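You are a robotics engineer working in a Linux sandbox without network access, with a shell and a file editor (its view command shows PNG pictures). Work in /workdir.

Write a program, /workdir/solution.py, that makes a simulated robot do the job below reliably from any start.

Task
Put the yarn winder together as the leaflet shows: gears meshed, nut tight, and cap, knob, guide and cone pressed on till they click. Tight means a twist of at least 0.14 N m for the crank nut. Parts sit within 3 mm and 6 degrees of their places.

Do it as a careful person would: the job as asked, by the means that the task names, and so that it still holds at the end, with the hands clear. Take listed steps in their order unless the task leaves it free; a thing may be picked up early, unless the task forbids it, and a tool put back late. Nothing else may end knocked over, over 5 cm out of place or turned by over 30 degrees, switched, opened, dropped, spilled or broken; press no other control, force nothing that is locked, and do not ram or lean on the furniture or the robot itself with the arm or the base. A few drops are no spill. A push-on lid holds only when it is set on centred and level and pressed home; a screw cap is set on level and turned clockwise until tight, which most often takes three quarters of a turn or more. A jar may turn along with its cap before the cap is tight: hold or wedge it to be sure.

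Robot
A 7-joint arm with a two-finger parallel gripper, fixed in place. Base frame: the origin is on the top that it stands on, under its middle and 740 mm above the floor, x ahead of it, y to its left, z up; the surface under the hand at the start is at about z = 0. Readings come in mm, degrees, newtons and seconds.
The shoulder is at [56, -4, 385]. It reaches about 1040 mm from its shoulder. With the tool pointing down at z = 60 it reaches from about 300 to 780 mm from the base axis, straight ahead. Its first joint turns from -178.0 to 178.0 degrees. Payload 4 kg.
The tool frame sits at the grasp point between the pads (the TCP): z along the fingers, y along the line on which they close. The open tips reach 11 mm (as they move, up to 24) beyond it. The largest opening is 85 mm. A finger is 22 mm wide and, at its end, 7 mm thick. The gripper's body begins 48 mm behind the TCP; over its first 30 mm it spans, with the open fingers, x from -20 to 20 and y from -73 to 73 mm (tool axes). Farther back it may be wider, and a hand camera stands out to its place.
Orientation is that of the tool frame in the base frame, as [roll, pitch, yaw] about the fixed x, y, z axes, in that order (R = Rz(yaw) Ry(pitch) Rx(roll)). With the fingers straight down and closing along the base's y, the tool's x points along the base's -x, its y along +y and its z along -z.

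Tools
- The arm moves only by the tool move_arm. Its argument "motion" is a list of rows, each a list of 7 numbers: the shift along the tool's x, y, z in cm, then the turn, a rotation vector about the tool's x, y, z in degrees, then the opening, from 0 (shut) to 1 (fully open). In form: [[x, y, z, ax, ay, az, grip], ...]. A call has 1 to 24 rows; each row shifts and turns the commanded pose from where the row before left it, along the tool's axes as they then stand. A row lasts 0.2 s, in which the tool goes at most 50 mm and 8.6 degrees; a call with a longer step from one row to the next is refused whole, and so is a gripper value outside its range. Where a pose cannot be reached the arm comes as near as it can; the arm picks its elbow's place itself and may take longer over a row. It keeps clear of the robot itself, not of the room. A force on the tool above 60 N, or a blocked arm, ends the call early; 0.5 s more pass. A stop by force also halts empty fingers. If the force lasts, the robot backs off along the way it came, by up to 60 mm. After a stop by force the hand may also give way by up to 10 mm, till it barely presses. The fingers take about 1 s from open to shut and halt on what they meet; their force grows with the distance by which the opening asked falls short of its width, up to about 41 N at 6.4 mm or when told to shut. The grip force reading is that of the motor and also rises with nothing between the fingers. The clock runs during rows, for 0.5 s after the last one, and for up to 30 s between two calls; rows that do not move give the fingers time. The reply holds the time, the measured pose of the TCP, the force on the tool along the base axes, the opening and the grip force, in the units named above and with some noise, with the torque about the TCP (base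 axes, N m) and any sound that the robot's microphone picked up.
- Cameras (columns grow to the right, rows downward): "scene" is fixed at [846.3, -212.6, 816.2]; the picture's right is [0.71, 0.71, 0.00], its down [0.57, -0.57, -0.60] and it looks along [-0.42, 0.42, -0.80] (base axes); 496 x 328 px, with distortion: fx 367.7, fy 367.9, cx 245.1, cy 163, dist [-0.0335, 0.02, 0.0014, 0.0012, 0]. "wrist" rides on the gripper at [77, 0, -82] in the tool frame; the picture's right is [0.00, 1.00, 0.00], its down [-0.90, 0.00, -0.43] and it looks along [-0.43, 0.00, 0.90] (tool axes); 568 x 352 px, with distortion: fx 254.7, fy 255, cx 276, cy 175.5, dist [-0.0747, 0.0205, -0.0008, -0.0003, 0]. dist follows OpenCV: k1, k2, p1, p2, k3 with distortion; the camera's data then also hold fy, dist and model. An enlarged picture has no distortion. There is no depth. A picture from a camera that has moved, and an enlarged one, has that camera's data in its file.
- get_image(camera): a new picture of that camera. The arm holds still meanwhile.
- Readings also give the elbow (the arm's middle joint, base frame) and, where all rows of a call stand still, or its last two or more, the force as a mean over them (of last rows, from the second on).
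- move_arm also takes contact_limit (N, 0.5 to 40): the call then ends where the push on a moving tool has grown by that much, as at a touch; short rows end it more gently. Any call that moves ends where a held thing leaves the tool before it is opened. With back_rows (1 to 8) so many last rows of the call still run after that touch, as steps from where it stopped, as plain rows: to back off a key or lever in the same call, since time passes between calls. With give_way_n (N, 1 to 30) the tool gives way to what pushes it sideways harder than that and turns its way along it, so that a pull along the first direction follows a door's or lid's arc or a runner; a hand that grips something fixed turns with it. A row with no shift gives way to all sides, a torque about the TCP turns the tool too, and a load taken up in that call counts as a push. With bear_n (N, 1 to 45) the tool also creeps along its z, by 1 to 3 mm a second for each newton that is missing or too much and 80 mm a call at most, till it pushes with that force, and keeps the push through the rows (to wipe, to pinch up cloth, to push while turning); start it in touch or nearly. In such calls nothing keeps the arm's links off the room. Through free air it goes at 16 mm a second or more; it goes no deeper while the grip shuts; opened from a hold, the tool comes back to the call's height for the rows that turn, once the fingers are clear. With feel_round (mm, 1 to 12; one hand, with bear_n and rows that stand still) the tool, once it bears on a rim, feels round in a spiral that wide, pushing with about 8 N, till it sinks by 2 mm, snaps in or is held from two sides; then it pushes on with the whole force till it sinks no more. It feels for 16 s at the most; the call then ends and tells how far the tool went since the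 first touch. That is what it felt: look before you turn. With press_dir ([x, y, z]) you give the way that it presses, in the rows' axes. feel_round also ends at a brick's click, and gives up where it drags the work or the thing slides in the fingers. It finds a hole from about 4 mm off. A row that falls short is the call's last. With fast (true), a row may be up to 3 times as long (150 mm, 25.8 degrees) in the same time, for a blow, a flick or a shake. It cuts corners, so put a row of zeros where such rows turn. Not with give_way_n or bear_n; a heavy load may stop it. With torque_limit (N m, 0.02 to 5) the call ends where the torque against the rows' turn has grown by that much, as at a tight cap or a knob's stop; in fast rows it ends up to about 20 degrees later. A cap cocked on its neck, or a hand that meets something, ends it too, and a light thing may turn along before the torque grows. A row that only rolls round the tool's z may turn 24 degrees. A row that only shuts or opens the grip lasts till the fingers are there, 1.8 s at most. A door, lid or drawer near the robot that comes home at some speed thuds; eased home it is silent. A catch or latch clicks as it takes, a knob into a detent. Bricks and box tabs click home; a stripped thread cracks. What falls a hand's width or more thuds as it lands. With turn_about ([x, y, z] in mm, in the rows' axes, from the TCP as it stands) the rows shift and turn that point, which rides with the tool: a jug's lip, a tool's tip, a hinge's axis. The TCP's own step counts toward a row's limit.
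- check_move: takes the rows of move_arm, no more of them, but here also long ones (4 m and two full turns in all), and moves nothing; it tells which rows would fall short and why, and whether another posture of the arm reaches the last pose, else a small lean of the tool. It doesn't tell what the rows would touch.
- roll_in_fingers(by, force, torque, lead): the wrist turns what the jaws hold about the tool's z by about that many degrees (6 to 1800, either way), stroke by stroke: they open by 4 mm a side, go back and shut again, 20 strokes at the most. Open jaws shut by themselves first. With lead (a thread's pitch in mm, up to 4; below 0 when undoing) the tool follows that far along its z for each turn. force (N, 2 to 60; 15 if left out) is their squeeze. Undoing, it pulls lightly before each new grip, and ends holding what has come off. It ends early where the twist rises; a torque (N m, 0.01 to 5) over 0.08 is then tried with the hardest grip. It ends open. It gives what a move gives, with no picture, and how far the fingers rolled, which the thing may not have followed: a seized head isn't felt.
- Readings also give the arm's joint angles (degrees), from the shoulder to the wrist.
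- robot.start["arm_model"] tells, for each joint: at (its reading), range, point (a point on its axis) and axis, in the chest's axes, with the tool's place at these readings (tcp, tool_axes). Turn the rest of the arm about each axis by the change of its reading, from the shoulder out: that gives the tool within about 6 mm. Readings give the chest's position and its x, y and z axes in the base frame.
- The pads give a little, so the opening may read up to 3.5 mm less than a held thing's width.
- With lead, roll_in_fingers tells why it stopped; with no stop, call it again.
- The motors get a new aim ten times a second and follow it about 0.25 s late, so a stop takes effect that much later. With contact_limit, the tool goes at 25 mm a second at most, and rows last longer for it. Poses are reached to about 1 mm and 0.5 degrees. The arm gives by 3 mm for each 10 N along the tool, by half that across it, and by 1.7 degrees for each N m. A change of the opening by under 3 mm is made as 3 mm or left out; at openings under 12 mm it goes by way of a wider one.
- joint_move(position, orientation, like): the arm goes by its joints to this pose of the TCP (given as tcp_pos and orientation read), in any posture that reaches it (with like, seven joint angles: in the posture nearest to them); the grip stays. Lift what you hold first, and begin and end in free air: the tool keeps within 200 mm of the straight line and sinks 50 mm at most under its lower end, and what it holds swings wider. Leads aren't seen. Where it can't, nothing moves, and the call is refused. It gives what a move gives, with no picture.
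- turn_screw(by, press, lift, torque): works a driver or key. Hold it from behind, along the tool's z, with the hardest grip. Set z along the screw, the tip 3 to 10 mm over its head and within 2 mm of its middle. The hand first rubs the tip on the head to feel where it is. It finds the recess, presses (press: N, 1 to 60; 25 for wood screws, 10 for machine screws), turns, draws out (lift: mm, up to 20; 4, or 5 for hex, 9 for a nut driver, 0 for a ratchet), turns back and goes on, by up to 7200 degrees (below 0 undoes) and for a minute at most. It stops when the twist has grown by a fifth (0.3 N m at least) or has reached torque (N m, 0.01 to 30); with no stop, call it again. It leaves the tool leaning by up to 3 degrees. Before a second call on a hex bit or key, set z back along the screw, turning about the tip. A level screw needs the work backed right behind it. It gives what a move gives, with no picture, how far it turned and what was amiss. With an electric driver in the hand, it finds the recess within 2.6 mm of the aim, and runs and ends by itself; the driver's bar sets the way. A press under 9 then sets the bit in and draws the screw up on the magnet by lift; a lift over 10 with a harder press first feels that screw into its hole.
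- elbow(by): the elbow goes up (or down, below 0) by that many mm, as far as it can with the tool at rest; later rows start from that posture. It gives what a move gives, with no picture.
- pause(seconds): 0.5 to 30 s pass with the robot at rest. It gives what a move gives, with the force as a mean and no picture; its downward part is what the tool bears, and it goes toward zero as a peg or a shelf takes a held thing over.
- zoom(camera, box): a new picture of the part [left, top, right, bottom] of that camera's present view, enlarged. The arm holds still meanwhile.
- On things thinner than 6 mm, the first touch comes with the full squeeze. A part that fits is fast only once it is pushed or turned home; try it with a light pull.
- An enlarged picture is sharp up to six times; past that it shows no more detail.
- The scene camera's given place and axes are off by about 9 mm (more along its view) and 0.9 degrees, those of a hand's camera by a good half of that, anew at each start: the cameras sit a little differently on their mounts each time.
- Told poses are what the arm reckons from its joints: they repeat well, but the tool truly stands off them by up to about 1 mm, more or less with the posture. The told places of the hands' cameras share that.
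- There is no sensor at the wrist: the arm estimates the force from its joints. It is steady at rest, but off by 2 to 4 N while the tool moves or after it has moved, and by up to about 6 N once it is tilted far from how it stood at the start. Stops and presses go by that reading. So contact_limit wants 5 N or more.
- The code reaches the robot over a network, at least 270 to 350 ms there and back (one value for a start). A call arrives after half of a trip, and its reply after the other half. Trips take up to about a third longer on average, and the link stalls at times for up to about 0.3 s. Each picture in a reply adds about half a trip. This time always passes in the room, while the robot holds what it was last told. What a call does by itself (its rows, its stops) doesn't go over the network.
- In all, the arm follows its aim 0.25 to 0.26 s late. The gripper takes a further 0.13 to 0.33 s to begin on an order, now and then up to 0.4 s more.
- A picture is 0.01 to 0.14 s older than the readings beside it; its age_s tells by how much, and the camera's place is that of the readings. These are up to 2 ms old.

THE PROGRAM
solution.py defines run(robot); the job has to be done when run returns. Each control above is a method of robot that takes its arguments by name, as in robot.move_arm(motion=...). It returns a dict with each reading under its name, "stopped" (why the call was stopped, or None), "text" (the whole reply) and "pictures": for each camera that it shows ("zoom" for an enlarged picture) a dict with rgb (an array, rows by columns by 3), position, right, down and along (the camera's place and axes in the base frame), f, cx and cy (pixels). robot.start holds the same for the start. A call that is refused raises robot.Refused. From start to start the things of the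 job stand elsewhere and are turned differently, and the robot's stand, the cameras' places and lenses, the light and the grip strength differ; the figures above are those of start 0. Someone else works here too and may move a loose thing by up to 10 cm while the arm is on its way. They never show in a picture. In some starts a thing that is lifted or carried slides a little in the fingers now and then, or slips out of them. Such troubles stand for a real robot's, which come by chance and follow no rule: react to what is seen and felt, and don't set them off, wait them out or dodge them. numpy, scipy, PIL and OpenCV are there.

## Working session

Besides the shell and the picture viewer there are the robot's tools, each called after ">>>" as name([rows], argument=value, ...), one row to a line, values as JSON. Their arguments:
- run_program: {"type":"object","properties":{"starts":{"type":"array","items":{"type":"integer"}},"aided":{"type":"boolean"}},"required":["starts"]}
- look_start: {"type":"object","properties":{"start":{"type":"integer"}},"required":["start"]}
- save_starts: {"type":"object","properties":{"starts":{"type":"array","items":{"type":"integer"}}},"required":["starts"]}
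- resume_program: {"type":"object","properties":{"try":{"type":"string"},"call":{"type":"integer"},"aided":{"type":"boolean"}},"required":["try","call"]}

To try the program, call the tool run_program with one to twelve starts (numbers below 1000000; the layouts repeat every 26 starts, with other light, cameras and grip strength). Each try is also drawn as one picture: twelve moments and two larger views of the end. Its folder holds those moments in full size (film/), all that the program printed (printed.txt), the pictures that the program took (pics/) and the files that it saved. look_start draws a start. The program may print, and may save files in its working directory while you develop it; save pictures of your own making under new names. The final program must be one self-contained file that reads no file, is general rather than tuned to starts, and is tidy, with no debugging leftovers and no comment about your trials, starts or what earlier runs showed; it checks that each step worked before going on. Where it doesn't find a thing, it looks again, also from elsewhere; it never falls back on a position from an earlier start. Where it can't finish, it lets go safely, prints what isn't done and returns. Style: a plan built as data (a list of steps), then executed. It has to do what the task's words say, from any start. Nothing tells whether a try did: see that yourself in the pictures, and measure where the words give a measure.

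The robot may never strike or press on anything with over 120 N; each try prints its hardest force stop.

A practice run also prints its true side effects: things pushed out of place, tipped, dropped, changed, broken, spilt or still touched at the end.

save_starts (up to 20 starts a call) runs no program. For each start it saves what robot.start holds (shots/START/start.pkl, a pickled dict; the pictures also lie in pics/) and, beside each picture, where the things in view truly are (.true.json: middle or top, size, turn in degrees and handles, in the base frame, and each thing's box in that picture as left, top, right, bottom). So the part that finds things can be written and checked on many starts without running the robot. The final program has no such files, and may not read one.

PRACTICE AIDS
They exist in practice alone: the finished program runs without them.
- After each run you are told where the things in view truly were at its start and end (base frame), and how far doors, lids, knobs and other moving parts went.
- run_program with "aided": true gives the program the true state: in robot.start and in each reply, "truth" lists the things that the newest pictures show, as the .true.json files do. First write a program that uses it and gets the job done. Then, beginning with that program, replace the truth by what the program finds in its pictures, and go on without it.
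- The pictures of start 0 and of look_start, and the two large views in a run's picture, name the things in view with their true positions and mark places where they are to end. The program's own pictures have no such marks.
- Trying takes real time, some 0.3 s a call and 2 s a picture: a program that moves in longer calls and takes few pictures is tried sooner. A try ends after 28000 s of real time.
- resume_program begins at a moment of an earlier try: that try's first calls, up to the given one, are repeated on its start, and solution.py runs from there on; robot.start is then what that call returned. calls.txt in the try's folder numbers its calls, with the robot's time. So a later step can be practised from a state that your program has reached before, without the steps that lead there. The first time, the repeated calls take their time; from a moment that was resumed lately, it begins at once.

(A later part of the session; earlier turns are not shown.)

```bash
cd /workdir && cat src/30_vision.py
```

```text
# --------------------------------------------------------------------------------------- vision

@dataclass(frozen=True)
class Colour:
    """A wedge about grey in the plane of log(red / green) and log(blue / green).

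    `shades` bounds the log of its brightness against that of the table near it; with `gloss`,
    its dark faces may mirror the table's blue.
    """
    hue: float
    least: float
    most: float
    width: float
    flare: float = 0.0
    shades: tuple = None
    gloss: float = 0.0


TABLE = Colour(136, 0.135, 0.48, 0.12)
BLUE = Colour(134, 0.43, 2.0, 0.2)
BLACK = Colour(-55, -0.145, 0.16, 0.15, shades=(-9, -0.15), gloss=0.4)
GREY = Colour(-55, -0.145, 0.08, 0.08)
WHITE = Colour(-55, -0.145, 0.06, 0.08, shades=(-0.45, 9))
CREAM = Colour(-60, -0.145, 0.22, 0.08, shades=(-0.45, 9))
RED = Colour(-3, 0.2, 3.0, 0.03, 0.25)
YELLOW = Colour(-79, 0.35, 3.0, 0.02, 0.18)
WOOD = Colour(-52, 0.14, 0.7, 0.03, 0.22)
GREY_FROM_TABLE = np.array([0.205, -0.195], np.float32)


def picture_pose(picture):
    axes = np.array([picture['right'], picture['down'], picture['along']], float).T
    return frame(picture['position'], Rotation.from_matrix(axes).as_matrix())


def sample(image, pixels):
    """The image's values at an array of pixels that has two axes before the last."""
    pixels = np.clip(pixels, -9, 9999).astype(np.float32)
    return cv2.remap(image, pixels[..., 0], pixels[..., 1], cv2.INTER_LINEAR)


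def outlines(corners, size, grow=0):
    """A mask of the convex hulls of some sets of pixels."""
    mask = np.zeros(size, np.uint8)
    for pixels in corners:
        hull = cv2.convexHull(np.round(np.clip(pixels, -9999, 9999) * 8).astype(np.int32))
        cv2.fillConvexPoly(mask, hull, 1, shift=3)
    return (cv2.dilate(mask, np.ones((2 * grow + 1,) * 2)) if grow else mask) > 0


class View:
    """One undistorted picture of the hand camera."""

    def __init__(self, picture, camera, gap):
        self.camera, self.told = camera, picture_pose(picture)
        self.tool = self.told @ inverse(camera.place)
        self.hand = [solid.moved(self.tool) for solid in fingers(gap)]
        self.focal, self.centre = picture['f'], np.array([picture['cx'], picture['cy']])
        self.size = picture['rgb'].shape[:2]
        self.logs = np.log(cv2.GaussianBlur(np.asarray(picture['rgb'], np.float32), (0, 0), 0.8) + 8)
        self.chroma = self.logs[..., ::2] - self.logs[..., 1:2]

    @property
    def eye(self):
        return self.told @ self.camera.error

    def project(self, points):
        local = carry(inverse(self.eye), points)
        return local[..., :2] / np.maximum(local[..., 2:], 1e-3) * self.focal + self.centre

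    def shows(self, points, blockers=(), border=3):
        """Which points lie in the picture with neither the hand nor a blocker in front."""
        pixels, eye = self.project(points), self.eye[:3, 3]
        seen = ((pixels >= border) & (pixels < np.array(self.size[::-1]) - 1 - border)).all(-1)
        for solid in (*self.hand, *blockers):
            seen[seen] = ~solid.hides(points[seen], eye)
        return seen

    def grain(self, point):
        """How many mm a pixel spans at the point."""
        return carry(inverse(self.eye), point)[2] / self.focal

    def at_height(self, pixel, height):
        ray = self.eye[:3, :3] @ (*(pixel - self.centre) / self.focal, 1)
        return self.eye[:3, 3] + ray * (height - self.eye[2, 3]) / ray[2]

    def cover(self, solids, grow=0):
        return outlines([self.project(solid.corners) for solid in solids], self.size, grow)

    def shade(self):
        """The log of each pixel's brightness against that of the table near it."""
        light, table = self.logs.mean(2), self.likeness(TABLE) + 1e-4
        sums = cv2.GaussianBlur(cv2.resize(np.dstack([light * table, table]), (48, 30), interpolation=cv2.INTER_AREA),
                                (0, 0), self.focal / 100)
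        return light - cv2.resize(sums[..., 0] / sums[..., 1], self.size[::-1])

    def likeness(self, colour):
        """For each pixel, from 0 to 1, how surely it has the colour."""
        axes = turn(0, 0, colour.hue)[:2, :2].astype(np.float32)
        along, across = cv2.split(cv2.transform(self.chroma - self.camera.grey, axes.T))
        least = colour.least + (colour.gloss * np.clip(self.shade + 0.5, -0.6, 0) if colour.gloss else 0)
        inside = np.minimum(np.minimum(along - least, colour.most - along),
                            colour.width + colour.flare * along - np.abs(across))
        if colour.shades:
            inside = np.minimum(inside, 0.2 * np.minimum(self.shade - colour.shades[0], colour.shades[1] - self.shade))
        return np.clip(0.5 + inside / 0.04, 0, 1)


class Camera:
    """The hand camera, with the error of its told place and the tint in which it shows grey."""

    def __init__(self, arm):
        picture = arm.robot.start['pictures']['wrist']
        self.arm = arm
        self.place = inverse(arm.pose) @ picture_pose(picture)
        self.error = frame()
        self.grey = None
        self.lens = np.array([[picture['f'], 0, picture['cx']], [0, picture['f'], picture['cy']], [0, 0, 1]])
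        self.distortion = np.array(picture.get('dist', np.zeros(5)), float)
        self.size = np.array(picture['rgb'].shape[1::-1])

    def take(self, corners):
        reply = self.arm.call('zoom', camera='wrist', box=[int(round(c)) for c in corners])
        return View(reply['pictures']['zoom'], self, self.arm.gap)

    def wide(self):
        return self.take([0, 0, *self.size])

    def close(self, point, radius):
        """An enlarged picture of a ball about the point."""
        local = carry(inverse(self.arm.pose @ self.place @ self.error), point)
        local[2] = max(local[2], 0.5 * length(local))
        pixel = cv2.projectPoints(local[None], np.zeros(3), np.zeros(3), self.lens, self.distortion)[0][0, 0]
        half = self.size * np.clip(self.lens[0, 0] * radius * length(local) / local[2] ** 2 / self.size[1], 1 / 12, 0.5)
        pixel = np.clip(pixel, half, self.size - half)
        return self.take([*pixel - half, *pixel + half])

    def balance(self, views):
        """Learns the tint of grey from the table, the bluest large thing in the views."""
        chroma = np.vstack([view.chroma[view.logs.mean(2) > 3.8] for view in views])
        blueness = chroma[:, 1] - chroma[:, 0]
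        self.grey = np.median(chroma[blueness > np.percentile(blueness, 97) - 0.15], 0) + GREY_FROM_TABLE

    def calibrate(self, measured, marks):
        """Fits the error so that all views agree on a thing that stands on the table, and gives its pose.

        `measured` lists each view with the pose that it shows; `marks` are points of the thing.
        """
        seen = [(view, view.project(carry(pose, marks)), view.grain(pose[:3, 3])) for view, pose in measured]
        guess = frame(measured[0][1][:3, 3] * (1, 1, 0), turn(0, 0, heading(measured[0][1][:3, 0])))
        slack = np.array([5, 5, 6, 0.6, 0.6, 0.6, 30, 30, 0.5, 0.1, 0.1, 5])

        def misfit(errors):
            self.error = frame(errors[:3], turn(*errors[3:6]))
            points = carry(guess @ frame(errors[6:9], turn(*errors[9:])), marks)
            return np.r_[errors / slack, np.ravel([(view.project(points) - pixels) * grain / 0.4 for view, pixels, grain in seen])]

        errors = optimize.least_squares(misfit, np.zeros(12)).x
        if np.sqrt(np.mean(misfit(errors) ** 2)) > 2.5:
            self.error = frame()
            raise Setback('the views of the base disagree')
        return guess @ frame(errors[6:9], turn(*errors[9:]))


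@dataclass
class Find:
    """A fitted pose, the share of its edges that were found, and their number beyond chance."""
    pose: np.ndarray = None
    score: float = 0.0
    support: float = -math.inf


def find_edges(view, like, shape, pose, reach, blockers):
    """Seeks the shape's edges within `reach` mm of where the pose puts them.

    Gives for each edge point in view its place, the direction of the search, the offset found
    and a weight, and also what share of the points was in view.
    """
    eye = view.eye[:3, 3]
    points, tangents, outward = shape.edges(carry(inverse(pose), eye))
    points = carry(pose, points)
    seen = view.shows(points, blockers)
    points, tangents, outward = points[seen], tangents[seen] @ pose[:3, :3].T, outward[seen] @ pose[:3, :3].T
    if len(points) < 4:
        return np.zeros((0, 3)), np.zeros((0, 3)), np.zeros(0), np.zeros(0), 0.0
    across = unit(np.cross(points - eye, tangents))
    across[(across * outward).sum(1) < 0] *= -1
    grain = view.grain(points.mean(0))
    reach = max(reach, 2 * grain)
    count = math.ceil(2 * reach / grain) + 6
    offsets = np.arange(-count, count + 1) * grain / 2
    pixels = view.project(points)
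    strides = view.project(points + across) - pixels
    lines = pixels[:, None] + strides[:, None] * offsets[:, None]
    aside = unit(strides[:, None, ::-1] * (1, -1))
    profiles = np.mean([sample(view.logs, lines + aside * k) for k in (-1.5, 0, 1.5)], 0)
    slope = np.linalg.norm(profiles[:, 6:-4] - profiles[:, 4:-6], axis=2)
    before, peak, after = slope[:, :-2], slope[:, 1:-1], slope[:, 2:]
    colours = sample(like, lines)
    inner, outer = colours[:, :-12], colours[:, 12:]
    fitting = np.where(outward.any(1)[:, None], (0.15 + 0.85 * inner) * (1 - 0.35 * outer), 0.7)
    weights = np.clip((peak - 0.015) / 0.07, 0, 1) * fitting * (peak >= after) * (peak > before)
    offsets = offsets[6:-6]
    best = np.arange(len(points)), (weights * np.exp(-(offsets / reach) ** 2)).argmax(1)
    bend = np.minimum(before[best] - 2 * peak[best] + after[best], -1e-9)
    found = offsets[best[1]] + np.clip((before[best] - after[best]) / bend, -1, 1) * grain / 4
    return points, across, found, weights[best], seen.mean()


def fit(thing, pose, views, slack, blockers=(), axes=np.eye(3), reaches=(4, 2, 1, 0.6)):
    """Moves the pose until the thing's edges lie on those in the views.

    `slack` says how far it may be off along and about `axes`.
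    """
    likes = [view.likeness(thing.colour) for view in views]
    stiffness, total = 1 / np.square(slack), np.zeros(6)
    for reach in reaches:
        pivot = carry(pose, thing.shape.middle)
        rows, offsets, weights, grains, shares = [], [], [], [], []
        for view, like in zip(views, likes):
            points, across, found, weight, share = find_edges(view, like, thing.shape, pose, reach, blockers)
            rows.append(np.c_[across @ axes, np.radians(np.cross(points - pivot, across) @ axes)])
            offsets.append(found)
            weights.append(weight)
            grains.append(np.full(len(found), view.grain(pivot)))
            shares.append(share)
        rows, offsets, weights, grains = map(np.concatenate, (rows, offsets, weights, grains))
        if len(rows) < 8:
            return Find(pose)
        noise, step = np.maximum(0.25, 0.7 * grains), np.zeros(6)
        for spread in np.linspace(reach, reach / 4, 8):
            trust = weights / (1 + ((offsets - rows @ step) / np.maximum(spread, noise)) ** 2) ** 2 / (2 * noise) ** 2
            step = np.linalg.solve(rows.T @ (rows * trust[:, None]) + np.diag(stiffness),
                                   rows.T @ (offsets * trust) - stiffness * total)
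        total += step
        pose = frame(pivot + axes @ step[:3], turn(*axes @ step[3:])) @ shifted(pose, -pivot)
    agreement = weights * np.exp(-((offsets - rows @ step) / (2 * noise)) ** 2)
    return Find(pose, agreement.mean() * min(1.0, 2 * max(shares)), (agreement - 0.22).sum())


def match_silhouettes(view, evidence, shape, poses):
    """Slides each pose, at its height, to where its silhouette takes in the most evidence.

    The poses share the place of their middle. Gives them best first, each with its mean evidence.
    """
    cells = 64
    middle = carry(poses[0], shape.middle)
    scale = shape.radius / 16 / view.grain(middle)
    corner = view.project(middle) - scale * cells / 2
    patch = sample(cv2.GaussianBlur(evidence, (0, 0), scale / 2.5),
                   corner + scale * np.dstack(np.meshgrid(*[np.arange(cells)] * 2)))
    corners = [(view.project(solid.corners @ poses[:, :3, :3].transpose(0, 2, 1) + poses[:, None, :3, 3]) - corner) / scale
               for solid in shape.bulk]
    stamps = np.array([outlines(pixels, (cells, cells)) for pixels in zip(*corners)], np.float32)
    sums = fft.irfft2(fft.rfft2(patch) * fft.rfft2(stamps).conj())
    sums = np.roll(sums, (14, 14), (1, 2))[:, :29, :29].reshape(len(poses), -1)
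    matches = []
    for i in np.argsort(-sums.max(1))[:200]:
        down, right = np.array(divmod(sums[i].argmax(), 29)) - 14
        was = carry(poses[i], shape.middle)
        now = view.at_height(view.project(was) + scale * np.array([right, down]), was[2])
        matches.append((shifted(poses[i], now - was), sums[i].max() / stamps[i].sum()))
    return matches
```

```bash
cd /workdir && cat src/40_world.py
```

```text
# --------------------------------------------------------------------------------------- things

@dataclass(frozen=True, eq=False)
class Grip:
    """The round stretch of a part that the pads may close on, and its length if it can be held by its ends."""
    width: float
    low: float
    high: float
    ends: float = 0.0
    axis: np.ndarray = field(default_factory=frame)


@dataclass(frozen=True, eq=False)
class Rest:
    """A way to lie: the tilts of the thing's axis, and how many headings and rolls tell it apart."""
    tilts: tuple = (0,)
    headings: int = 1
    rolls: int = 1
    floor: float = 0.0
    slack: tuple = (10, 10, 0.5, 0.3, 0.3, 10)


@dataclass(frozen=True, eq=False)
class Thing:
    """Its first rest is the one that it comes in. `settle` decides what its outline leaves open.

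    `face` points to the side from which it is best seen; a fit has to score `sure` to count.
    """
    name: str
    shape: Shape
    colour: Colour
    rests: tuple = ()
    grip: Grip = None
    settle: callable = None
    face: tuple = (0, 0, 0)
    sure: float = 0.3

    def laid(self, axes, floor=0.0):
        """The pose with these axes that has its middle over the origin and its foot on `floor`."""
        middle = axes @ self.shape.middle
        return frame((-middle[0], -middle[1], floor - (self.shape.cloud @ axes[2]).min()), axes)

    @functools.cache
    def resting(self, rest):
        axis = self.grip.axis[:3, :3] if self.grip else np.eye(3)
        return np.array([self.laid(pointing(yaw, tilt) @ turn(0, 0, roll) @ axis.T, rest.floor)
                         for tilt in rest.tilts for yaw in np.arange(0, 360, 360 / rest.headings)
                         for roll in np.arange(0, 360, 360 / rest.rolls)])


def find_spin(marks, view, pose, blockers):
    """The pose, turned about its z so that the marks lie where the view shows bare metal."""
    poses = [spun(pose, angle) for angle in range(0, 360, 2)]
    points = np.array([carry(turned, marks) for turned in poses])
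    metal = sample(cv2.GaussianBlur(view.likeness(GREY), (0, 0), 1.5 / view.grain(pose[:3, 3])), view.project(points))
    return poses[(metal * view.shows(points.reshape(-1, 3), blockers).reshape(metal.shape)).sum(1).argmax()]


def find_pin(view, pose, blockers):
    """The crank gear's pose, turned so that its pin is where the view shows it."""
    pose = find_spin(carry(CRANK_PIN, np.outer((4, 8, 12, 16), UP)), view, pose, blockers)
    found = fit(PIN, pose @ CRANK_PIN, [view], (2, 2, 0.5, 0.2, 0.2, 1), blockers, reaches=(2, 1, 0.6))
    return spun(pose, heading(carry(inverse(pose), found.pose[:3, 3])))


def find_bore(view, pose, blockers):
    """The knob's pose, end for end if need be: its groove is nearer to the end with the bore."""
    rim = circle(48)
    rim = rim[rim @ unit(carry(inverse(pose), view.eye[:3, 3]) * (1, 1, 0)) > 0.7] * 8.45
    heights = np.arange(10, 30.1, 0.2)
    light = sample(view.logs.mean(2), view.project(carry(pose, rim + UP * heights[:, None, None]))).mean(1)
    groove = heights[(ndimage.median_filter(light, 21) - light).argmax()]
    return pose if groove < 20 else pose @ frame(UP * 40, turn(180, 0, 0))


def find_hub(view, pose, blockers):
    """The cone's pose, rolled about its barrel so that its slanting hub is where the view shows it."""
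    poses = [spun(pose @ BARREL, angle) @ inverse(BARREL) for angle in range(0, 360, 12)]
    flange = [CONE_SHAPE.solids[0].moved(pose), *blockers]
    return max(poses, key=lambda rolled: fit(HUB, rolled, [view], (1,) * 6, flange, reaches=(1.2,)).support)


def toppled(*tilts, rolls=1):
    return Rest(tilts, 24, rolls, slack=TOPPLED_SLACK)


TOPPLED_SLACK = (10, 10, 6, 10, 10, 10)
UPRIGHT, UPSIDE_DOWN, PROPPED = Rest(), Rest((180,)), Rest((15,), 8, floor=2, slack=TOPPLED_SLACK)

BASE = Thing('base', BASE_SHAPE, CREAM, (Rest(headings=72, slack=(10, 10, 8, 0.5, 0.5, 10)),))
LEAFLET = Thing('leaflet', LEAFLET_SHAPE, WHITE)
BLOCK = Thing('peg block', BLOCK_SHAPE, WOOD, (Rest(headings=48),), sure=0.45)
PIN = Thing('crank pin', PIN_SHAPE, GREY)
HUB = Thing('hub of the cone', Shape(CONE_SHAPE.forms[1:], CONE_SHAPE.solids[3:]), WHITE)
SMALL_GEAR = Thing('small gear', SMALL_GEAR_SHAPE, WHITE, (UPRIGHT, toppled(105)), Grip(19, 18, 40))
IDLER = Thing('idler gear', IDLER_SHAPE, YELLOW, (UPRIGHT, PROPPED), Grip(19, 12.5, 24))
CRANK_GEAR = Thing('crank gear', CRANK_GEAR_SHAPE, RED, (UPRIGHT, PROPPED), Grip(21.6, 12.5, 24), find_pin)
NUT = Thing('crank nut', NUT_SHAPE, BLACK, (UPRIGHT, toppled(90)), Grip(26, 2.5, 15))
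CAP = Thing('axle cap', CAP_SHAPE, BLUE, (UPRIGHT, toppled(90), UPSIDE_DOWN), Grip(18, 2.2, 13), sure=0.4)
KNOB = Thing('crank knob', KNOB_SHAPE, WOOD, (Rest((90,), 36), UPRIGHT), Grip(17, 10, 37, ends=40), find_bore, sure=0.45)
GUIDE = Thing('yarn guide', GUIDE_SHAPE, BLACK, (Rest(floor=4, slack=(10, 10, 0.5, 1, 1, 10)), toppled(90)),
              Grip(16, 23, 49), functools.partial(find_spin, EYELET))
CONE = Thing('winding cone', CONE_SHAPE, WHITE, (toppled(107, 92, 77, rolls=4),),
             Grip(33, 8, 80, axis=BARREL), find_hub, face=(0, 0, -1), sure=0.38)
LOOSE = (BLOCK, CONE, CRANK_GEAR, IDLER, SMALL_GEAR, GUIDE, NUT, KNOB, CAP)


# ---------------------------------------------------------------------------------------- world

CORNER, EXTENT = np.array([-400.0, -1120.0]), np.array([1680, 2240])
COARSE, FINE = 8, 2
BARE, TALL = -99.0, 900.0


def grid(cell, corner=CORNER, extent=EXTENT):
    """The middles of the cells of a grid on the table, as an array of points by x and y."""
    xs, ys = (start + np.arange(cell / 2, size, cell) for start, size in zip(corner, extent))
    return np.stack(np.broadcast_arrays(xs[:, None], ys, 0.0), -1)


class Room:
    """The height of everything that is in the hand's way, over each spot of the table."""

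    def __init__(self, unknown, clouds):
        self.heights = np.kron(unknown, np.ones((COARSE // FINE,) * 2, np.float32))
        for cloud in clouds:
            np.maximum.at(self.heights, self.cells(cloud), cloud[:, 2])
        self.grown = {}

    def cells(self, points):
        return tuple(np.clip(((points[..., i] - CORNER[i]) / FINE).astype(int), 0, self.heights.shape[i] - 1)
                     for i in (0, 1))

    def clears(self, poses, cloud, aside, above):
        """For each pose, whether the cloud keeps these distances beside and above everything."""
        if aside not in self.grown:
            cells = round(aside / FINE)
            square = cv2.dilate(self.heights, np.ones((2 * (cells // 2) + 1,) * 2, np.uint8))
            cross = cv2.getStructuringElement(cv2.MORPH_CROSS, (3, 3))
            self.grown[aside] = np.maximum(cv2.dilate(square, cross, iterations=cells - cells // 2), 0)
        points = np.float32(cloud) @ np.float32(poses[:, :3, :3].transpose(0, 2, 1)) + np.float32(poses[:, None, :3, 3])
        return (points[..., 2] > self.grown[aside][self.cells(points)] + above).all(1)

    def space(self, points):
        """How far each point on the table is from the nearest thing."""
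        taken = cv2.dilate(self.heights, np.ones((3, 3), np.uint8)) > 0
        return cv2.distanceTransform(np.uint8(~taken), cv2.DIST_L2, 5)[self.cells(points)] * FINE


class World:
    """What the pictures have shown: where the known things are, and how tall the rest may be."""

    def __init__(self, camera):
        self.camera = camera
        self.poses = {}
        self.doubted = set(LOOSE)
        self.fallen = set()
        self.decoys = []
        self.views = []
        self.last_known = {}
        self.fixed = {BASE, LEAFLET}
        self.ground = grid(COARSE)
        self.unknown = np.full(self.ground.shape[:2], TALL, np.float32)

    def solids(self, *without):
        return [solid.moved(pose) for thing, pose in self.poses.items() if thing not in without
                for solid in thing.shape.solids]

    def middle(self, thing):
        return carry(self.poses[thing], thing.shape.middle)

    def room(self, *without):
        out = self.ground - SHOULDER
        radius, ahead = np.hypot(out[..., 0], out[..., 1]), out[..., 0] > 0.25 * np.abs(out[..., 1])
        unknown = np.where(radius < np.where(ahead, 490, 230), np.minimum(self.unknown, 300), self.unknown)
        unknown[STAND.solids[0].distance(self.ground) < 12] = BARE
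        if LEAFLET in self.poses:
            unknown[LEAFLET_SHAPE.solids[1].moved(self.poses[LEAFLET]).distance(self.ground) < 14] = BARE
        return Room(unknown, [STAND.cloud] + [carry(pose, thing.shape.cloud) for thing, pose in self.poses.items()
                                              if thing not in without])

    def carve(self, view):
        """Lowers the unknown to the lines of sight that end on the table or on a known thing."""
        free = cv2.morphologyEx(np.uint8(view.likeness(TABLE) > 0.5), cv2.MORPH_CLOSE, np.ones((3, 3), np.uint8))
        count, labels, stats, _ = cv2.connectedComponentsWithStats(free)
        free = (labels > 0) & (stats[labels, cv2.CC_STAT_AREA] > 1500)
        free = (free | view.cover(self.solids(LEAFLET, *self.doubted), 4)) & ~view.cover(view.hand, 3)
        for level in range(0, 450, 15):
            higher = self.unknown > level
            columns, rows = np.round(np.clip(view.project(self.ground[higher] + UP * level), -1, 9999)).astype(int).T
            seen = (columns >= 0) & (rows >= 0) & (columns < view.size[1]) & (rows < view.size[0])
            seen[seen] = free[rows[seen], columns[seen]]
            self.unknown[higher] = np.where(seen, level or BARE, self.unknown[higher])

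    def map_out(self, base):
        """Starts afresh from this pose of the base and the views taken so far."""
        self.poses = {BASE: frame(base[:3, 3] * (1, 1, 0), turn(0, 0, heading(base[:3, 0])))}
        self.unknown[:] = TALL
        for view in self.views:
            self.carve(view)
        self.place_leaflet()

    def place_leaflet(self):
        """Finds the leaflet by its lower edge: a line of its length that faces the base, with table in front."""
        along = np.arange(-200, 201, 10)
        marks = [(x, y, -1) for x in along for y in (10, 26)] + [(x, y, 1) for x in along for y in (-10, -22)]
        marks = np.array(marks + [(x, y, 3) for x in (-238, -224, 224, 238) for y in (-10, 0, 10)], float)
        bare = np.float32(self.unknown < 0) * 2 - 1
        best = 0.45
        for yaw in range(-24, 25, 2):
            axes = spun(self.poses[BASE], yaw)[:3, :3]
            feet = carry(self.poses[BASE], grid(6, (-150, 50), (300, 300)).reshape(-1, 3))
            cells = (feet[:, None, :2] + marks[:, :2] @ axes[:2, :2].T - CORNER) / COARSE - 0.5
            scores = sample(bare, cells[..., ::-1]) @ marks[:, 2] / np.abs(marks[:, 2]).sum()
            if scores.max() > best:
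                best, self.poses[LEAFLET] = scores.max(), frame(feet[scores.argmax()] * (1, 1, 0), axes)

    def evidence(self, view, thing):
        """For each pixel: 1 where it may show the thing, below 0 where it shows something else."""
        like = view.likeness(thing.colour)
        evidence = like - (1 - like) * (0.3 + 0.7 * view.likeness(TABLE))
        alike = [other for other in self.poses if other not in (thing, *self.doubted)
                 and (other is LEAFLET or other.colour is thing.colour or {other.colour, thing.colour} == {CREAM, WHITE})]
        others = [solid.moved(self.poses[other]) for other in alike for solid in other.shape.solids]
        evidence[view.cover(view.hand + others, 2)] = -0.1
        return evidence

    def sightings(self, view, thing):
        """Places where the view shows a patch of the thing's colour and size on the table."""
        bulk = thing.shape.bulk[0].moved(thing.resting(thing.rests[0])[0])
        size = np.sqrt(np.sort(bulk.half)[1:].prod())
        centre = self.poses.get(BASE, frame(view.eye[:3, 3]))[:2, 3]
        points = grid(max(2.5, size / 4), centre - 620, (1240, 1240)) + UP * bulk.pose[2, 3]
        pixels, spread = view.project(points), size / max(2.5, size / 4)
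        like = sample(np.maximum(self.evidence(view, thing), 0), pixels)
        table = cv2.GaussianBlur(sample(view.likeness(TABLE), pixels), (0, 0), 1.6 * spread)
        near, round_about = (cv2.GaussianBlur(like, (0, 0), k * spread) for k in (0.55, 1.6))
        promise = (near - round_about) * np.minimum(table * 4, 1)
        peaks = (promise > 0.15) & (promise == ndimage.maximum_filter(promise, int(3 * spread)))
        return list(points[peaks][np.argsort(-promise[peaks])])

    def floor_under(self, view, thing, point):
        """The height of the surface that a fallen thing lies on, if the view shows it at the point."""
        tops = [0.0]
        for other in (self.fixed | {BLOCK}) & set(self.poses) - {LEAFLET}:
            bulk = other.shape.bulk[0].moved(self.poses[other])
            top = bulk.corners[:, 2].max()
            if bulk.distance(view.at_height(view.project(point), top + 10) - UP * 11) < 0:
                tops.append(top)
        return max(tops) if thing in self.fallen else 0.0

    def guesses(self, view, thing, point):
        """Poses, each with its slack, that may explain the thing's colour near the point."""
        if thing in self.poses and length(self.middle(thing) - point) < 25:
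            yield self.poses[thing], (3, 3, 0.5, 1, 1, 3)
        if thing is GUIDE and BLOCK in self.poses:
            yield from ((self.poses[BLOCK] @ hole, thing.rests[0].slack) for hole in BLOCK_HOLES)
        evidence = self.evidence(view, thing)
        for rest in thing.rests if thing in self.fallen else thing.rests[:1]:
            poses = thing.resting(rest).copy()
            poses[:, 2, 3] += self.floor_under(view, thing, point)
            poses[:, :2, 3] += view.at_height(view.project(point), carry(poses[0], thing.shape.middle)[2])[:2]
            tried, matches = [], match_silhouettes(view, evidence, thing.shape, poses)
            for pose, fill in matches:
                axis = (pose @ thing.grip.axis)[:3, 2] if thing.grip else pose[:3, 0]
                is_new = all(angle_between(axis, other) > 12 for other in tried)
                if is_new and len(tried) < 6 and fill > max(0.1, 0.7 * matches[0][1]):
                    tried.append(axis)
                    yield pose, rest.slack

    def recognise(self, view, thing, point):
        """The find that best explains what the view shows near the point."""
        blockers = self.solids(thing, *self.doubted)

        def best_fit(guesses):
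            reaches = np.geomspace(max(2.0, thing.shape.radius / 10), 0.6, 5)
            return max(((fit(thing, pose, [view], slack, blockers, reaches=reaches), slack) for pose, slack in guesses),
                       key=lambda pair: pair[0].support, default=(Find(), None))

        best, slack = best_fit(self.guesses(view, thing, point))
        if 0 < best.score < thing.sure + 0.15 and thing.shape.radius < 45:
            best, _ = best_fit((shifted(best.pose, step), slack) for step in [0 * UP, *circle(6) * 3.5, *circle(9) * 7.5])
        if thing.settle and best.score > thing.sure / 2:
            best = fit(thing, thing.settle(view, best.pose, blockers), [view], slack, blockers, reaches=(2, 1, 0.6))
        return best

    def portrait(self, thing, point):
        return self.camera.close(point, 1.25 * thing.shape.radius + 12)

    def examine(self, thing, point):
        """Takes a close picture at the point and tells whether the thing is there; notes its pose."""
        find = self.recognise(self.portrait(thing, point), thing, point)
        if find.score > thing.sure:
            self.poses[thing], self.last_known[thing] = find.pose, carry(find.pose, thing.shape.middle)
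            self.doubted.discard(thing)
        else:
            self.decoys.append((thing, point))
        return find.score > thing.sure

    def measure(self, thing, pose, slacks, axes=np.eye(3)):
        """Takes a close picture of the thing and fits it, with a later slack only where that is clearly better."""
        view, best = self.portrait(thing, carry(pose, thing.shape.middle)), Find(pose)
        for slack in slacks:
            find = fit(thing, pose, [view], slack, self.solids(thing, *self.doubted), axes)
            if find.support > best.support + 2.5 and find.score > 1.12 * best.score:
                best = find
        return best

    def resettle(self, thing):
        """Sees how a thing that sits on its post is turned by now."""
        self.poses[thing] = thing.settle(self.portrait(thing, self.middle(thing)), self.poses[thing], self.solids(thing))

    def lose(self, thing, pose):
        """Notes that the thing has fallen somewhere near the pose."""
        self.doubted.add(thing)
        self.fallen.add(thing)
        self.last_known[thing] = pose[:3, 3] * (1, 1, 0)

    def promising(self, thing, points):
        """The points, with those last at which the thing was sought in vain."""
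        return sorted(points, key=lambda point: sum(sought is thing and length(point - decoy) < 25
                                                    for sought, decoy in self.decoys))

    def leads(self, thing):
        """Places about which to look for the thing, the likeliest first."""
        if thing in self.last_known:
            yield from [self.last_known[thing]] * 2
        else:
            seen = [self.sightings(view, thing)[:2] for view in self.views]
            yield from self.promising(thing, [point for points in itertools.zip_longest(*seen)
                                              for point in points if point is not None])[:3]
        yield from self.middle(BASE) + np.vstack([np.zeros(3), circle(8) * 300])

    def nearest_part(self, part):
        """The loose part that lies closest to this one, if any is within a finger's reach."""
        cloud = carry(self.poses[part], part.shape.cloud)
        gaps = {other: min(solid.moved(self.poses[other]).distance(cloud).min() for solid in other.shape.solids)
                for other in self.poses if other.grip and other not in (part, *self.fixed)}
        return min((other for other in gaps if gaps[other] < 60), key=gaps.get, default=None)

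    def has_left(self, view, thing):
        """Whether the view shows bare table where the thing was."""
        bulk = thing.shape.bulk[0]
        points = carry(self.poses[thing] @ bulk.pose, circle(8) * bulk.half * 0.5)
        points = points[view.shows(points, self.solids(thing), 8)]
        bare = view.likeness(TABLE) - view.likeness(thing.colour)
        return len(points) > 4 and np.median(sample(bare, view.project(points)[None])) > 0.5

    def glance(self):
        """Takes a wide picture, notices what has moved, and seeks all that is in doubt."""
        view = self.camera.wide()
        self.doubted |= {thing for thing in self.poses if thing not in self.fixed and self.has_left(view, thing)}
        for thing in LOOSE:
            if thing in self.doubted:
                points = self.sightings(view, thing)
                if thing is GUIDE and BLOCK in self.poses:
                    points[:0] = [carry(self.poses[BLOCK] @ hole, thing.shape.middle) for hole in BLOCK_HOLES]
                points = [point for point in points if view.shows(point[None], border=12)[0]
                          and angle_between(view.eye[:3, 3] - point, UP) < 55]
                any(self.examine(thing, point) for point in self.promising(thing, points)[:2])
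        self.carve(view)
```

```bash
cd /workdir && cat src/50_plan.py src/60_hand.py
```

```text
# ------------------------------------------------------------------------------------- planning

STANDOFF = 55.0
PLAY = 9.0
SLANTS = (0, 18, 36, 45, 54, 63, 72, 90, 108, 126, 144)
WIDE_BERTH = (16, 14)
SIGHT = turn(0, -15, 0) @ UP
LOOK_AXES = np.array([pointing(yaw, tilt) @ turn(0, 0, roll) @ DOWN for tilt in (0, 15, 30, 45, 60)
                      for yaw in range(0, 360, 30 if tilt else 360) for roll in range(0, 360, 20)])


@functools.cache
def hand_clouds(gap):
    """Points on the fingertips, and points on the rest of the hand, in the tool's frame."""
    solids = fingers(gap) + WRIST
    clouds = [np.vstack([solid.surface(step) for solid in some]) for some, step in ((solids[:4], 4), (solids[4:], 10))]
    return [cloud[np.min([solid.distance(cloud) for solid in solids], 0) > -1] for cloud in clouds]


@dataclass
class Holds:
    """Ways to hold a part at one width: the tool's poses in the part's frame, and their costs."""
    width: float
    poses: np.ndarray
    costs: np.ndarray


@functools.cache
def side_holds(part, most_slant):
    """The holds across the part's round stretch, with the hand slanting from its axis by no more than this."""
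    grip, found = part.grip, []
    tip = fingertip(grip.width)
    axis = np.outer(np.arange(grip.low, grip.high, 0.5), UP)
    for slant, depth, rise in itertools.product(SLANTS, (-3, 0, 2, 4, 8, 13), (0, 4, 10, 26, 46)):
        axes = turn(0, slant, 0) @ DOWN
        height = grip.low + rise - depth * axes[2, 2] + 11 * abs(axes[2, 0])
        pose = frame(UP * height, axes) @ frame(UP * (depth - tip))
        across, _, along = carry(inverse(pose), axis).T
        held = (np.abs(across) < 10) & (along < tip - 1) & (along > tip - 36)
        if held.sum() >= 12 and slant <= most_slant and (slant or not depth):
            cost = 0.3 * rise + max(0, 20 - held.sum() / 2) + 3 * max(0, 0.25 * grip.width - (tip - along[held]).mean())
            for flip, price in ((180, 0), (0, 25)) if slant else ((0, 0),):
                found += [(spun(grip.axis, angle) @ spun(pose, flip), cost + price) for angle in range(0, 360, 15)]
    return Holds(grip.width, *map(np.array, zip(*found)))


@functools.cache
def end_holds(part):
    """The holds with a pad on each end of the part."""
    span = part.grip.ends
    found = [(frame(UP * span / 2, turn(0, 0, angle) @ turn(side, 0, 0)) @ frame((aside, 0, 5 - fingertip(span))), abs(aside))
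             for angle in range(0, 360, 10) for side in (-90, 90) for aside in (-7, -4, 0, 4, 7)]
    return Holds(span, *map(np.array, zip(*found)))


def strain(poses):
    """How awkward it is for the arm to work at each pose; infinite where it cannot."""
    costs = np.full(len(poses), np.inf)
    tilts = np.degrees(np.arccos(np.clip(-poses[:, 2, 2], -1, 1)))
    poses, tilts = poses[tilts < 80], tilts[(chosen := tilts < 80)]
    if chosen.any():
        raised = poses + frame(UP * 60) - frame()
        spare = np.min([leeway(joints_for(some)) for some in (poses, poses @ frame(-UP * STANDOFF), raised)], 0)
        costs[chosen] = np.where(spare < 0, np.inf, np.maximum(15 - spare, 0) + (tilts / 16) ** 2 + 30 * np.abs(poses[:, 2, 1]))
    return costs


def effort(poses, joints):
    """The cost of the time that the arm takes from these joint angles to each pose."""
    return 0.05 * np.abs(joints_for(poses) - joints).max(1)


def crowding(poses, opening, room):
    """How close the open hand comes to other things at each pose; infinite where it may touch."""
    tips, body = hand_clouds(opening)
    costs = np.zeros(len(poses))
    for cloud, aside, above, price in ((tips, 2, 1.3, np.inf), (body, 8, 5, np.inf), (body - UP * STANDOFF, 8, 5, np.inf),
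                                       (tips, 4, 1.3, 25), (tips, 8, 1.3, 8), (body, 16, 12, 10)):
        left = np.isfinite(costs)
        costs[left] += np.where(room.clears(poses[left], cloud, aside, above), 0, price)
    return costs


def fouling(part, holds, opening):
    """Infinite for each hold in which the open hand would meet the part itself."""
    costs = np.zeros(len(holds))
    for cloud, margin in zip(hand_clouds(opening), (1.2, 6)):
        points = cloud[cloud[:, 2] > -170] @ holds[:, :3, :3].transpose(0, 2, 1) + holds[:, None, :3, 3]
        for solid in part.shape.solids:
            costs[solid.distance(points).min(1) < margin] = np.inf
    return costs


def cheapest(costs, further, count=1):
    """The `count` least of the finite sums of `costs` and `further(indices)`, as indices and sums.

    `further` is slow and never below zero, so it is reckoned only as far as it can matter.
    """
    order = np.argsort(costs)[:np.isfinite(costs).sum()]
    sums = np.full(len(costs), np.inf)
    for start in range(0, len(order), 100):
        batch = order[start:start + 100]
        if (sums <= costs[batch[0]]).sum() >= count:
            break
        sums[batch] = costs[batch] + further(batch)
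    best = np.argsort(sums)[:min(count, np.isfinite(sums).sum())]
    return best, sums[best]


@dataclass
class Transfer:
    """A hold on a part, at some width, and the pose to bring the part to."""
    part: Thing
    width: float
    hold: np.ndarray
    target: np.ndarray
    cost: float


def picks(part, pose, holds, room, joints, count):
    """The best of the holds for taking the part where it is."""
    poses, opening = pose @ holds.poses, holds.width + PLAY

    def further(some):
        costs = crowding(poses[some], opening, room)
        costs[np.isfinite(costs)] += fouling(part, holds.poses[some[np.isfinite(costs)]], opening)
        return costs

    best, costs = cheapest(holds.costs + strain(poses) + effort(poses, joints), further, count)
    return Holds(holds.width, holds.poses[best], costs)


def transfer(part, pose, holds, targets, wishes, room):
    """The best pair of a hold and a target for the part at `pose`, or None."""
    if not len(holds.poses):
        return None
    poses = (targets @ holds.poses[:, None]).reshape(-1, 4, 4)
    starts = np.repeat(joints_for(pose @ holds.poses), len(targets), 0)
    best, costs = cheapest((holds.costs[:, None] + wishes).ravel() + strain(poses),
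                           lambda some: effort(poses[some], starts[some]) + crowding(poses[some], holds.width + PLAY, room))
    if not len(best):
        return None
    hold, target = divmod(best[0], len(targets))
    return Transfer(part, holds.width, holds.poses[hold], targets[target], costs[0])


def parking(part, near, room):
    """Poses in which the part can be left on free table and taken up again easily, and their costs."""
    spots = grid(16, SHOULDER[:2] - (300, 700), (1000, 1400)).reshape(-1, 3)
    spare = room.space(spots) - part.shape.radius
    costs = (0.03 * np.linalg.norm(spots - near, axis=1) + 0.4 * np.maximum(80 - spare, 0)
             + 0.3 * np.maximum(np.abs(np.linalg.norm(spots - SHOULDER * (1, 1, 0), axis=1) - 490) - 80, 0))
    costs[spare < 25] = np.inf
    targets, wishes = [], []
    for _ in range(2):
        spot, cost = spots[costs.argmin()], costs.min()
        costs[np.linalg.norm(spots - spot, axis=1) < 120] = np.inf
        for tilt in (rest.tilts[0] for rest in part.rests if not rest.floor and rest is not UPSIDE_DOWN):
            for away, roll in itertools.product(range(-150, 181, 30) if tilt else (0,), range(0, 360, 15)):
                axes = pointing(heading(SHOULDER - spot) + away, tilt) @ turn(0, 0, roll) @ part.grip.axis[:3, :3].T
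                targets.append(shifted(part.laid(axes), spot))
                wishes.append(cost + 0.8 * angle_between(axes[:, 2], UP) + (0.3 * abs(abs(away) - 75) if tilt else 0))
    return np.array(targets), np.array(wishes)


def viewpoint(point, distance, wish, camera, joints, room, blockers):
    """The best pose from which to look at the point; `wish` prices the ways back to the camera and the joints."""
    axes = np.tile(LOOK_AXES, (3, 1, 1))
    stretch = np.repeat([1.0, 1.25, 1.6], len(LOOK_AXES))
    eyes = point - axes @ SIGHT * distance * stretch[:, None]
    poses = np.tile(frame(), (len(axes), 1, 1))
    poses[:, :3, :3], poses[:, :3, 3] = axes, eyes - axes @ camera.place[:3, 3]
    costs = strain(poses) + effort(poses, joints) + 40 * (stretch - 1) + wish(-axes @ SIGHT, joints_for(poses))
    cloud = np.vstack(hand_clouds(45))

    def further(some):
        hidden = np.any([solid.hides(eyes[some], point + UP * 4) for solid in blockers], 0)
        return 60 * hidden + np.where(room.clears(poses[some], cloud, 24, 24), 0, np.inf)

    best, _ = cheapest(costs, further)
    if not len(best):
        raise Setback('there is no place to look from')
    return poses[best[0]]


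def sweep(start, end, step=1.5):
    """Joint angles from `start` to `end`, at most `step` apart."""
    return np.linspace(start, end, 2 + int(np.abs(end - start).max() / step))


def route(start, joints, goal, cloud, room):
    """The lowest clear way: poses to pass before going by the joints, and poses to pass after that."""
    ends = []
    for pose in (start, goal):
        raised = np.array([shifted(pose, UP * rise) for rise in range(0, 330, 10)])
        ends.append(raised[room.clears(raised, cloud, *WIDE_BERTH).argmax()])
    for pull, rise in itertools.product((0, 0.5, 1), (0, 20, 45, 80, 130, 200, 280)):
        level = min(end[2, 3] for end in ends) + rise
        highs = [shifted(end, UP * max(0, level - end[2, 3])) for end in ends]
        outs = [(high[:3, 3] - SHOULDER) * (1, 1, 0) for high in highs]
        inner = [shifted(high, pull * (unit(out) * 360 - out)) for high, out in zip(highs, outs)]
        legs = np.array([pose for high, near in zip(highs, inner) for pose in [high] + line(high, near, 20)])
        first, last = joints_for(inner)
        stays = length(inner[0][:3, 3] - start[:3, 3]) < 1
        way = np.vstack([legs, poses_at(sweep(joints if stays else first, last))])
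        if leeway(joints_for(legs)).min() > -4 and room.clears(way, cloud, *WIDE_BERTH).all():
            return [] if stays else [highs[0], inner[0]], [inner[1], highs[1], goal]
    raise Setback('there is no clear way for the hand')


# ----------------------------------------------------------------------------------------- hand

HOVER = 16.0
NEAR = 230.0
SLIDES = [(0.5, 0.5, 0.3, 0.5, 2, 0.5), (3, 0.5, 3, 0.5, 6, 0.5)]


class Hand:
    """Moves about the room, looks at things, and takes and leaves parts."""

    def __init__(self, robot):
        self.arm = Arm(robot)
        self.camera = Camera(self.arm)
        self.world = World(self.camera)
        self.load = None
        self.rays = {}

    @property
    def load_pose(self):
        return self.arm.pose @ inverse(self.load.hold)

    def swing(self, joints):
        """Goes by the joints, in pieces that keep the tool near a straight line."""
        start = self.arm.joints
        count = math.ceil(np.abs(joints - start)[:6].max() / 50)
        for share in np.arange(1, count + 1) / count:
            between = start + (joints - start) * share
            try:
                stopped = self.arm.swing(poses_at(between)[0], between)
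            except Setback:
                stopped = self.arm.go(*poses_at(sweep(self.arm.joints, between, 6)))
            self.check_way(stopped)

    def check_way(self, stopped):
        if self.load and self.arm.gap < self.load.width / 2:
            part, self.load = self.load.part, None
            self.world.lose(part, self.arm.pose)
            raise Setback(f'the {part.name} slipped out of the fingers')
        if stopped:
            raise Setback('the hand met something on its way')

    def travel(self, goal, opening=0.0):
        """Goes to the pose by a way that is clear for the hand and its load."""
        arm, room, cloud = self.arm, self.world.room(), np.vstack(hand_clouds(45))
        if self.load:
            cloud = np.vstack([cloud, carry(inverse(self.load.hold), self.load.part.shape.cloud)])
        for _ in range(3):
            before, after = route(arm.aim, arm.joints, goal, cloud, room)
            if before:
                self.check_way(arm.go(*before))
            if not before or abs(arm.joints[2]) < 8:
                break
        self.swing(joints_for(after[0])[0])
        arm.opening = opening
        self.check_way(arm.go(*after[1:]))

    def look_at(self, point, distance, wish, *subjects):
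        self.travel(viewpoint(point, distance, wish, self.camera, self.arm.joints, self.world.room(),
                              self.world.solids(*subjects, *self.world.doubted)))

    def look_anew(self, thing, point, distance):
        """Looks at the point from a slant and a side that suit the thing and have not just been used for it."""
        used = self.rays.setdefault(thing, [])
        face = self.world.poses[thing][:3, :3] @ thing.face if thing in self.world.poses else np.zeros(3)

        def wish(backs, joints):
            slant = np.degrees(np.arccos(np.clip(backs[:, 2], -1, 1)))
            return 0.6 * np.abs(slant - 30) - 40 * backs @ face + sum(35 * (backs @ ray > 0.85) for ray in used[-3:])

        self.look_at(point, distance, wish, thing)
        used.append(unit((self.arm.pose @ self.camera.place)[:3, 3] - point))

    def seek(self, thing):
        """Looks from one place after another until the thing is found."""
        for point in self.world.leads(thing):
            if thing not in self.world.doubted:
                break
            with contextlib.suppress(Setback):
                self.look_anew(thing, point, 340)
                self.world.glance()
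        if thing in self.world.doubted:
            raise Setback(f'the {thing.name} is nowhere to be seen')

    def inspect(self, thing):
        """Measures where the thing lies, from close by."""
        for _ in range(3):
            self.seek(thing)
            middle = self.world.middle(thing)
            self.look_anew(thing, middle, NEAR)
            self.world.doubted.add(thing)
            self.world.examine(thing, middle)
            self.world.glance()
            if thing not in self.world.doubted and length(self.world.middle(thing) - middle) < 40:
                return
        raise Setback(f'the {thing.name} cannot be made out')

    def approach(self, part, width, hold):
        """Brings the open fingers about the part, following it if it lies a little otherwise."""
        arm, world = self.arm, self.world
        self.travel(world.poses[part] @ hold @ frame(-UP * STANDOFF), width + PLAY)
        find = world.measure(part, world.poses[part], [(2, 2, 0.5, 1.5, 1.5, 3)])
        if find.score < part.sure / 2 or length(carry(find.pose, part.shape.middle) - world.middle(part)) > 3.5:
            raise Setback(f'the {part.name} is not where it was seen')
        world.poses[part] = find.pose
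        grasp = find.pose @ hold
        if arm.go(grasp @ frame(-UP * 40)) or arm.feel(grasp, 9, 5):
            self.withdraw()
            raise Setback(f'the fingers met something beside the {part.name}')

    def take(self, plan):
        arm, part = self.arm, plan.part
        self.approach(part, plan.width, plan.hold)
        arm.jaws(0)
        if not plan.width - 5 < arm.gap < plan.width + 4:
            arm.jaws(plan.width + PLAY)
            self.withdraw()
            raise Setback(f'the fingers did not close on the {part.name}')
        pose = self.world.poses.pop(part)
        self.load = replace(plan, hold=inverse(pose) @ arm.pose)
        self.check_way(arm.slide(UP * 24, 8, rest=0))

    def hover(self, target, height):
        """Brings the load to this height over the target, and sees how it lies in the fingers by now."""
        arm, above = self.arm, shifted(target, UP * height)
        self.travel(above @ self.load.hold)
        for _ in range(3):
            find = self.world.measure(self.load.part, self.load_pose, SLIDES, arm.pose[:3, :3])
            if find.score < self.load.part.sure / 2:
                raise Setback(f'the {self.load.part.name} lies askew in the fingers')
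            slide = length(find.pose[:3, 3] - self.load_pose[:3, 3])
            self.load.hold = inverse(find.pose) @ arm.pose
            if slide < 3:
                return
            self.check_way(arm.go(above @ self.load.hold))

    def let_go(self, idle):
        """Eases off, opens the fingers and draws them back."""
        self.arm.bear(1, idle)
        load, self.world.poses[self.load.part], self.load = self.load, self.load_pose, None
        self.arm.jaws(load.width + PLAY)
        self.withdraw()

    def withdraw(self):
        self.arm.slide(-self.arm.aim[:3, 2] * STANDOFF, 11)

    def put_down(self, target):
        self.hover(target, HOVER)
        idle = self.arm.force
        self.arm.feel(shifted(target, -UP * 8) @ self.load.hold, 6)
        self.check_way(False)
        part = self.load.part
        self.let_go(idle)
        self.world.fallen.add(part)

    def park_load(self):
        """Leaves the load on free table."""
        load, room = self.load, self.world.room()
        plan = transfer(load.part, self.load_pose, Holds(load.width, load.hold[None], np.zeros(1)),
                        *parking(load.part, self.arm.pose[:3, 3], room), room)
        if plan is None:
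            raise Setback(f'there is no room for the {load.part.name}')
        self.put_down(plan.target)

    def set_aside(self, part):
        """Moves the part to where it is out of the way and easy to take. Tells whether it can be done."""
        pose, room = self.world.poses[part], self.world.room(part)
        places = parking(part, self.world.middle(part), room)
        kinds = [side_holds(part, 72), side_holds(part, 180)] + ([end_holds(part)] if part.grip.ends else [])
        plans = [transfer(part, pose, picks(part, pose, holds, room, self.arm.joints, 60), *places, room) for holds in kinds]
        plan = min(filter(None, plans), key=lambda plan: plan.cost, default=None)
        if plan:
            self.take(plan)
            self.put_down(plan.target)
        return plan is not None
```

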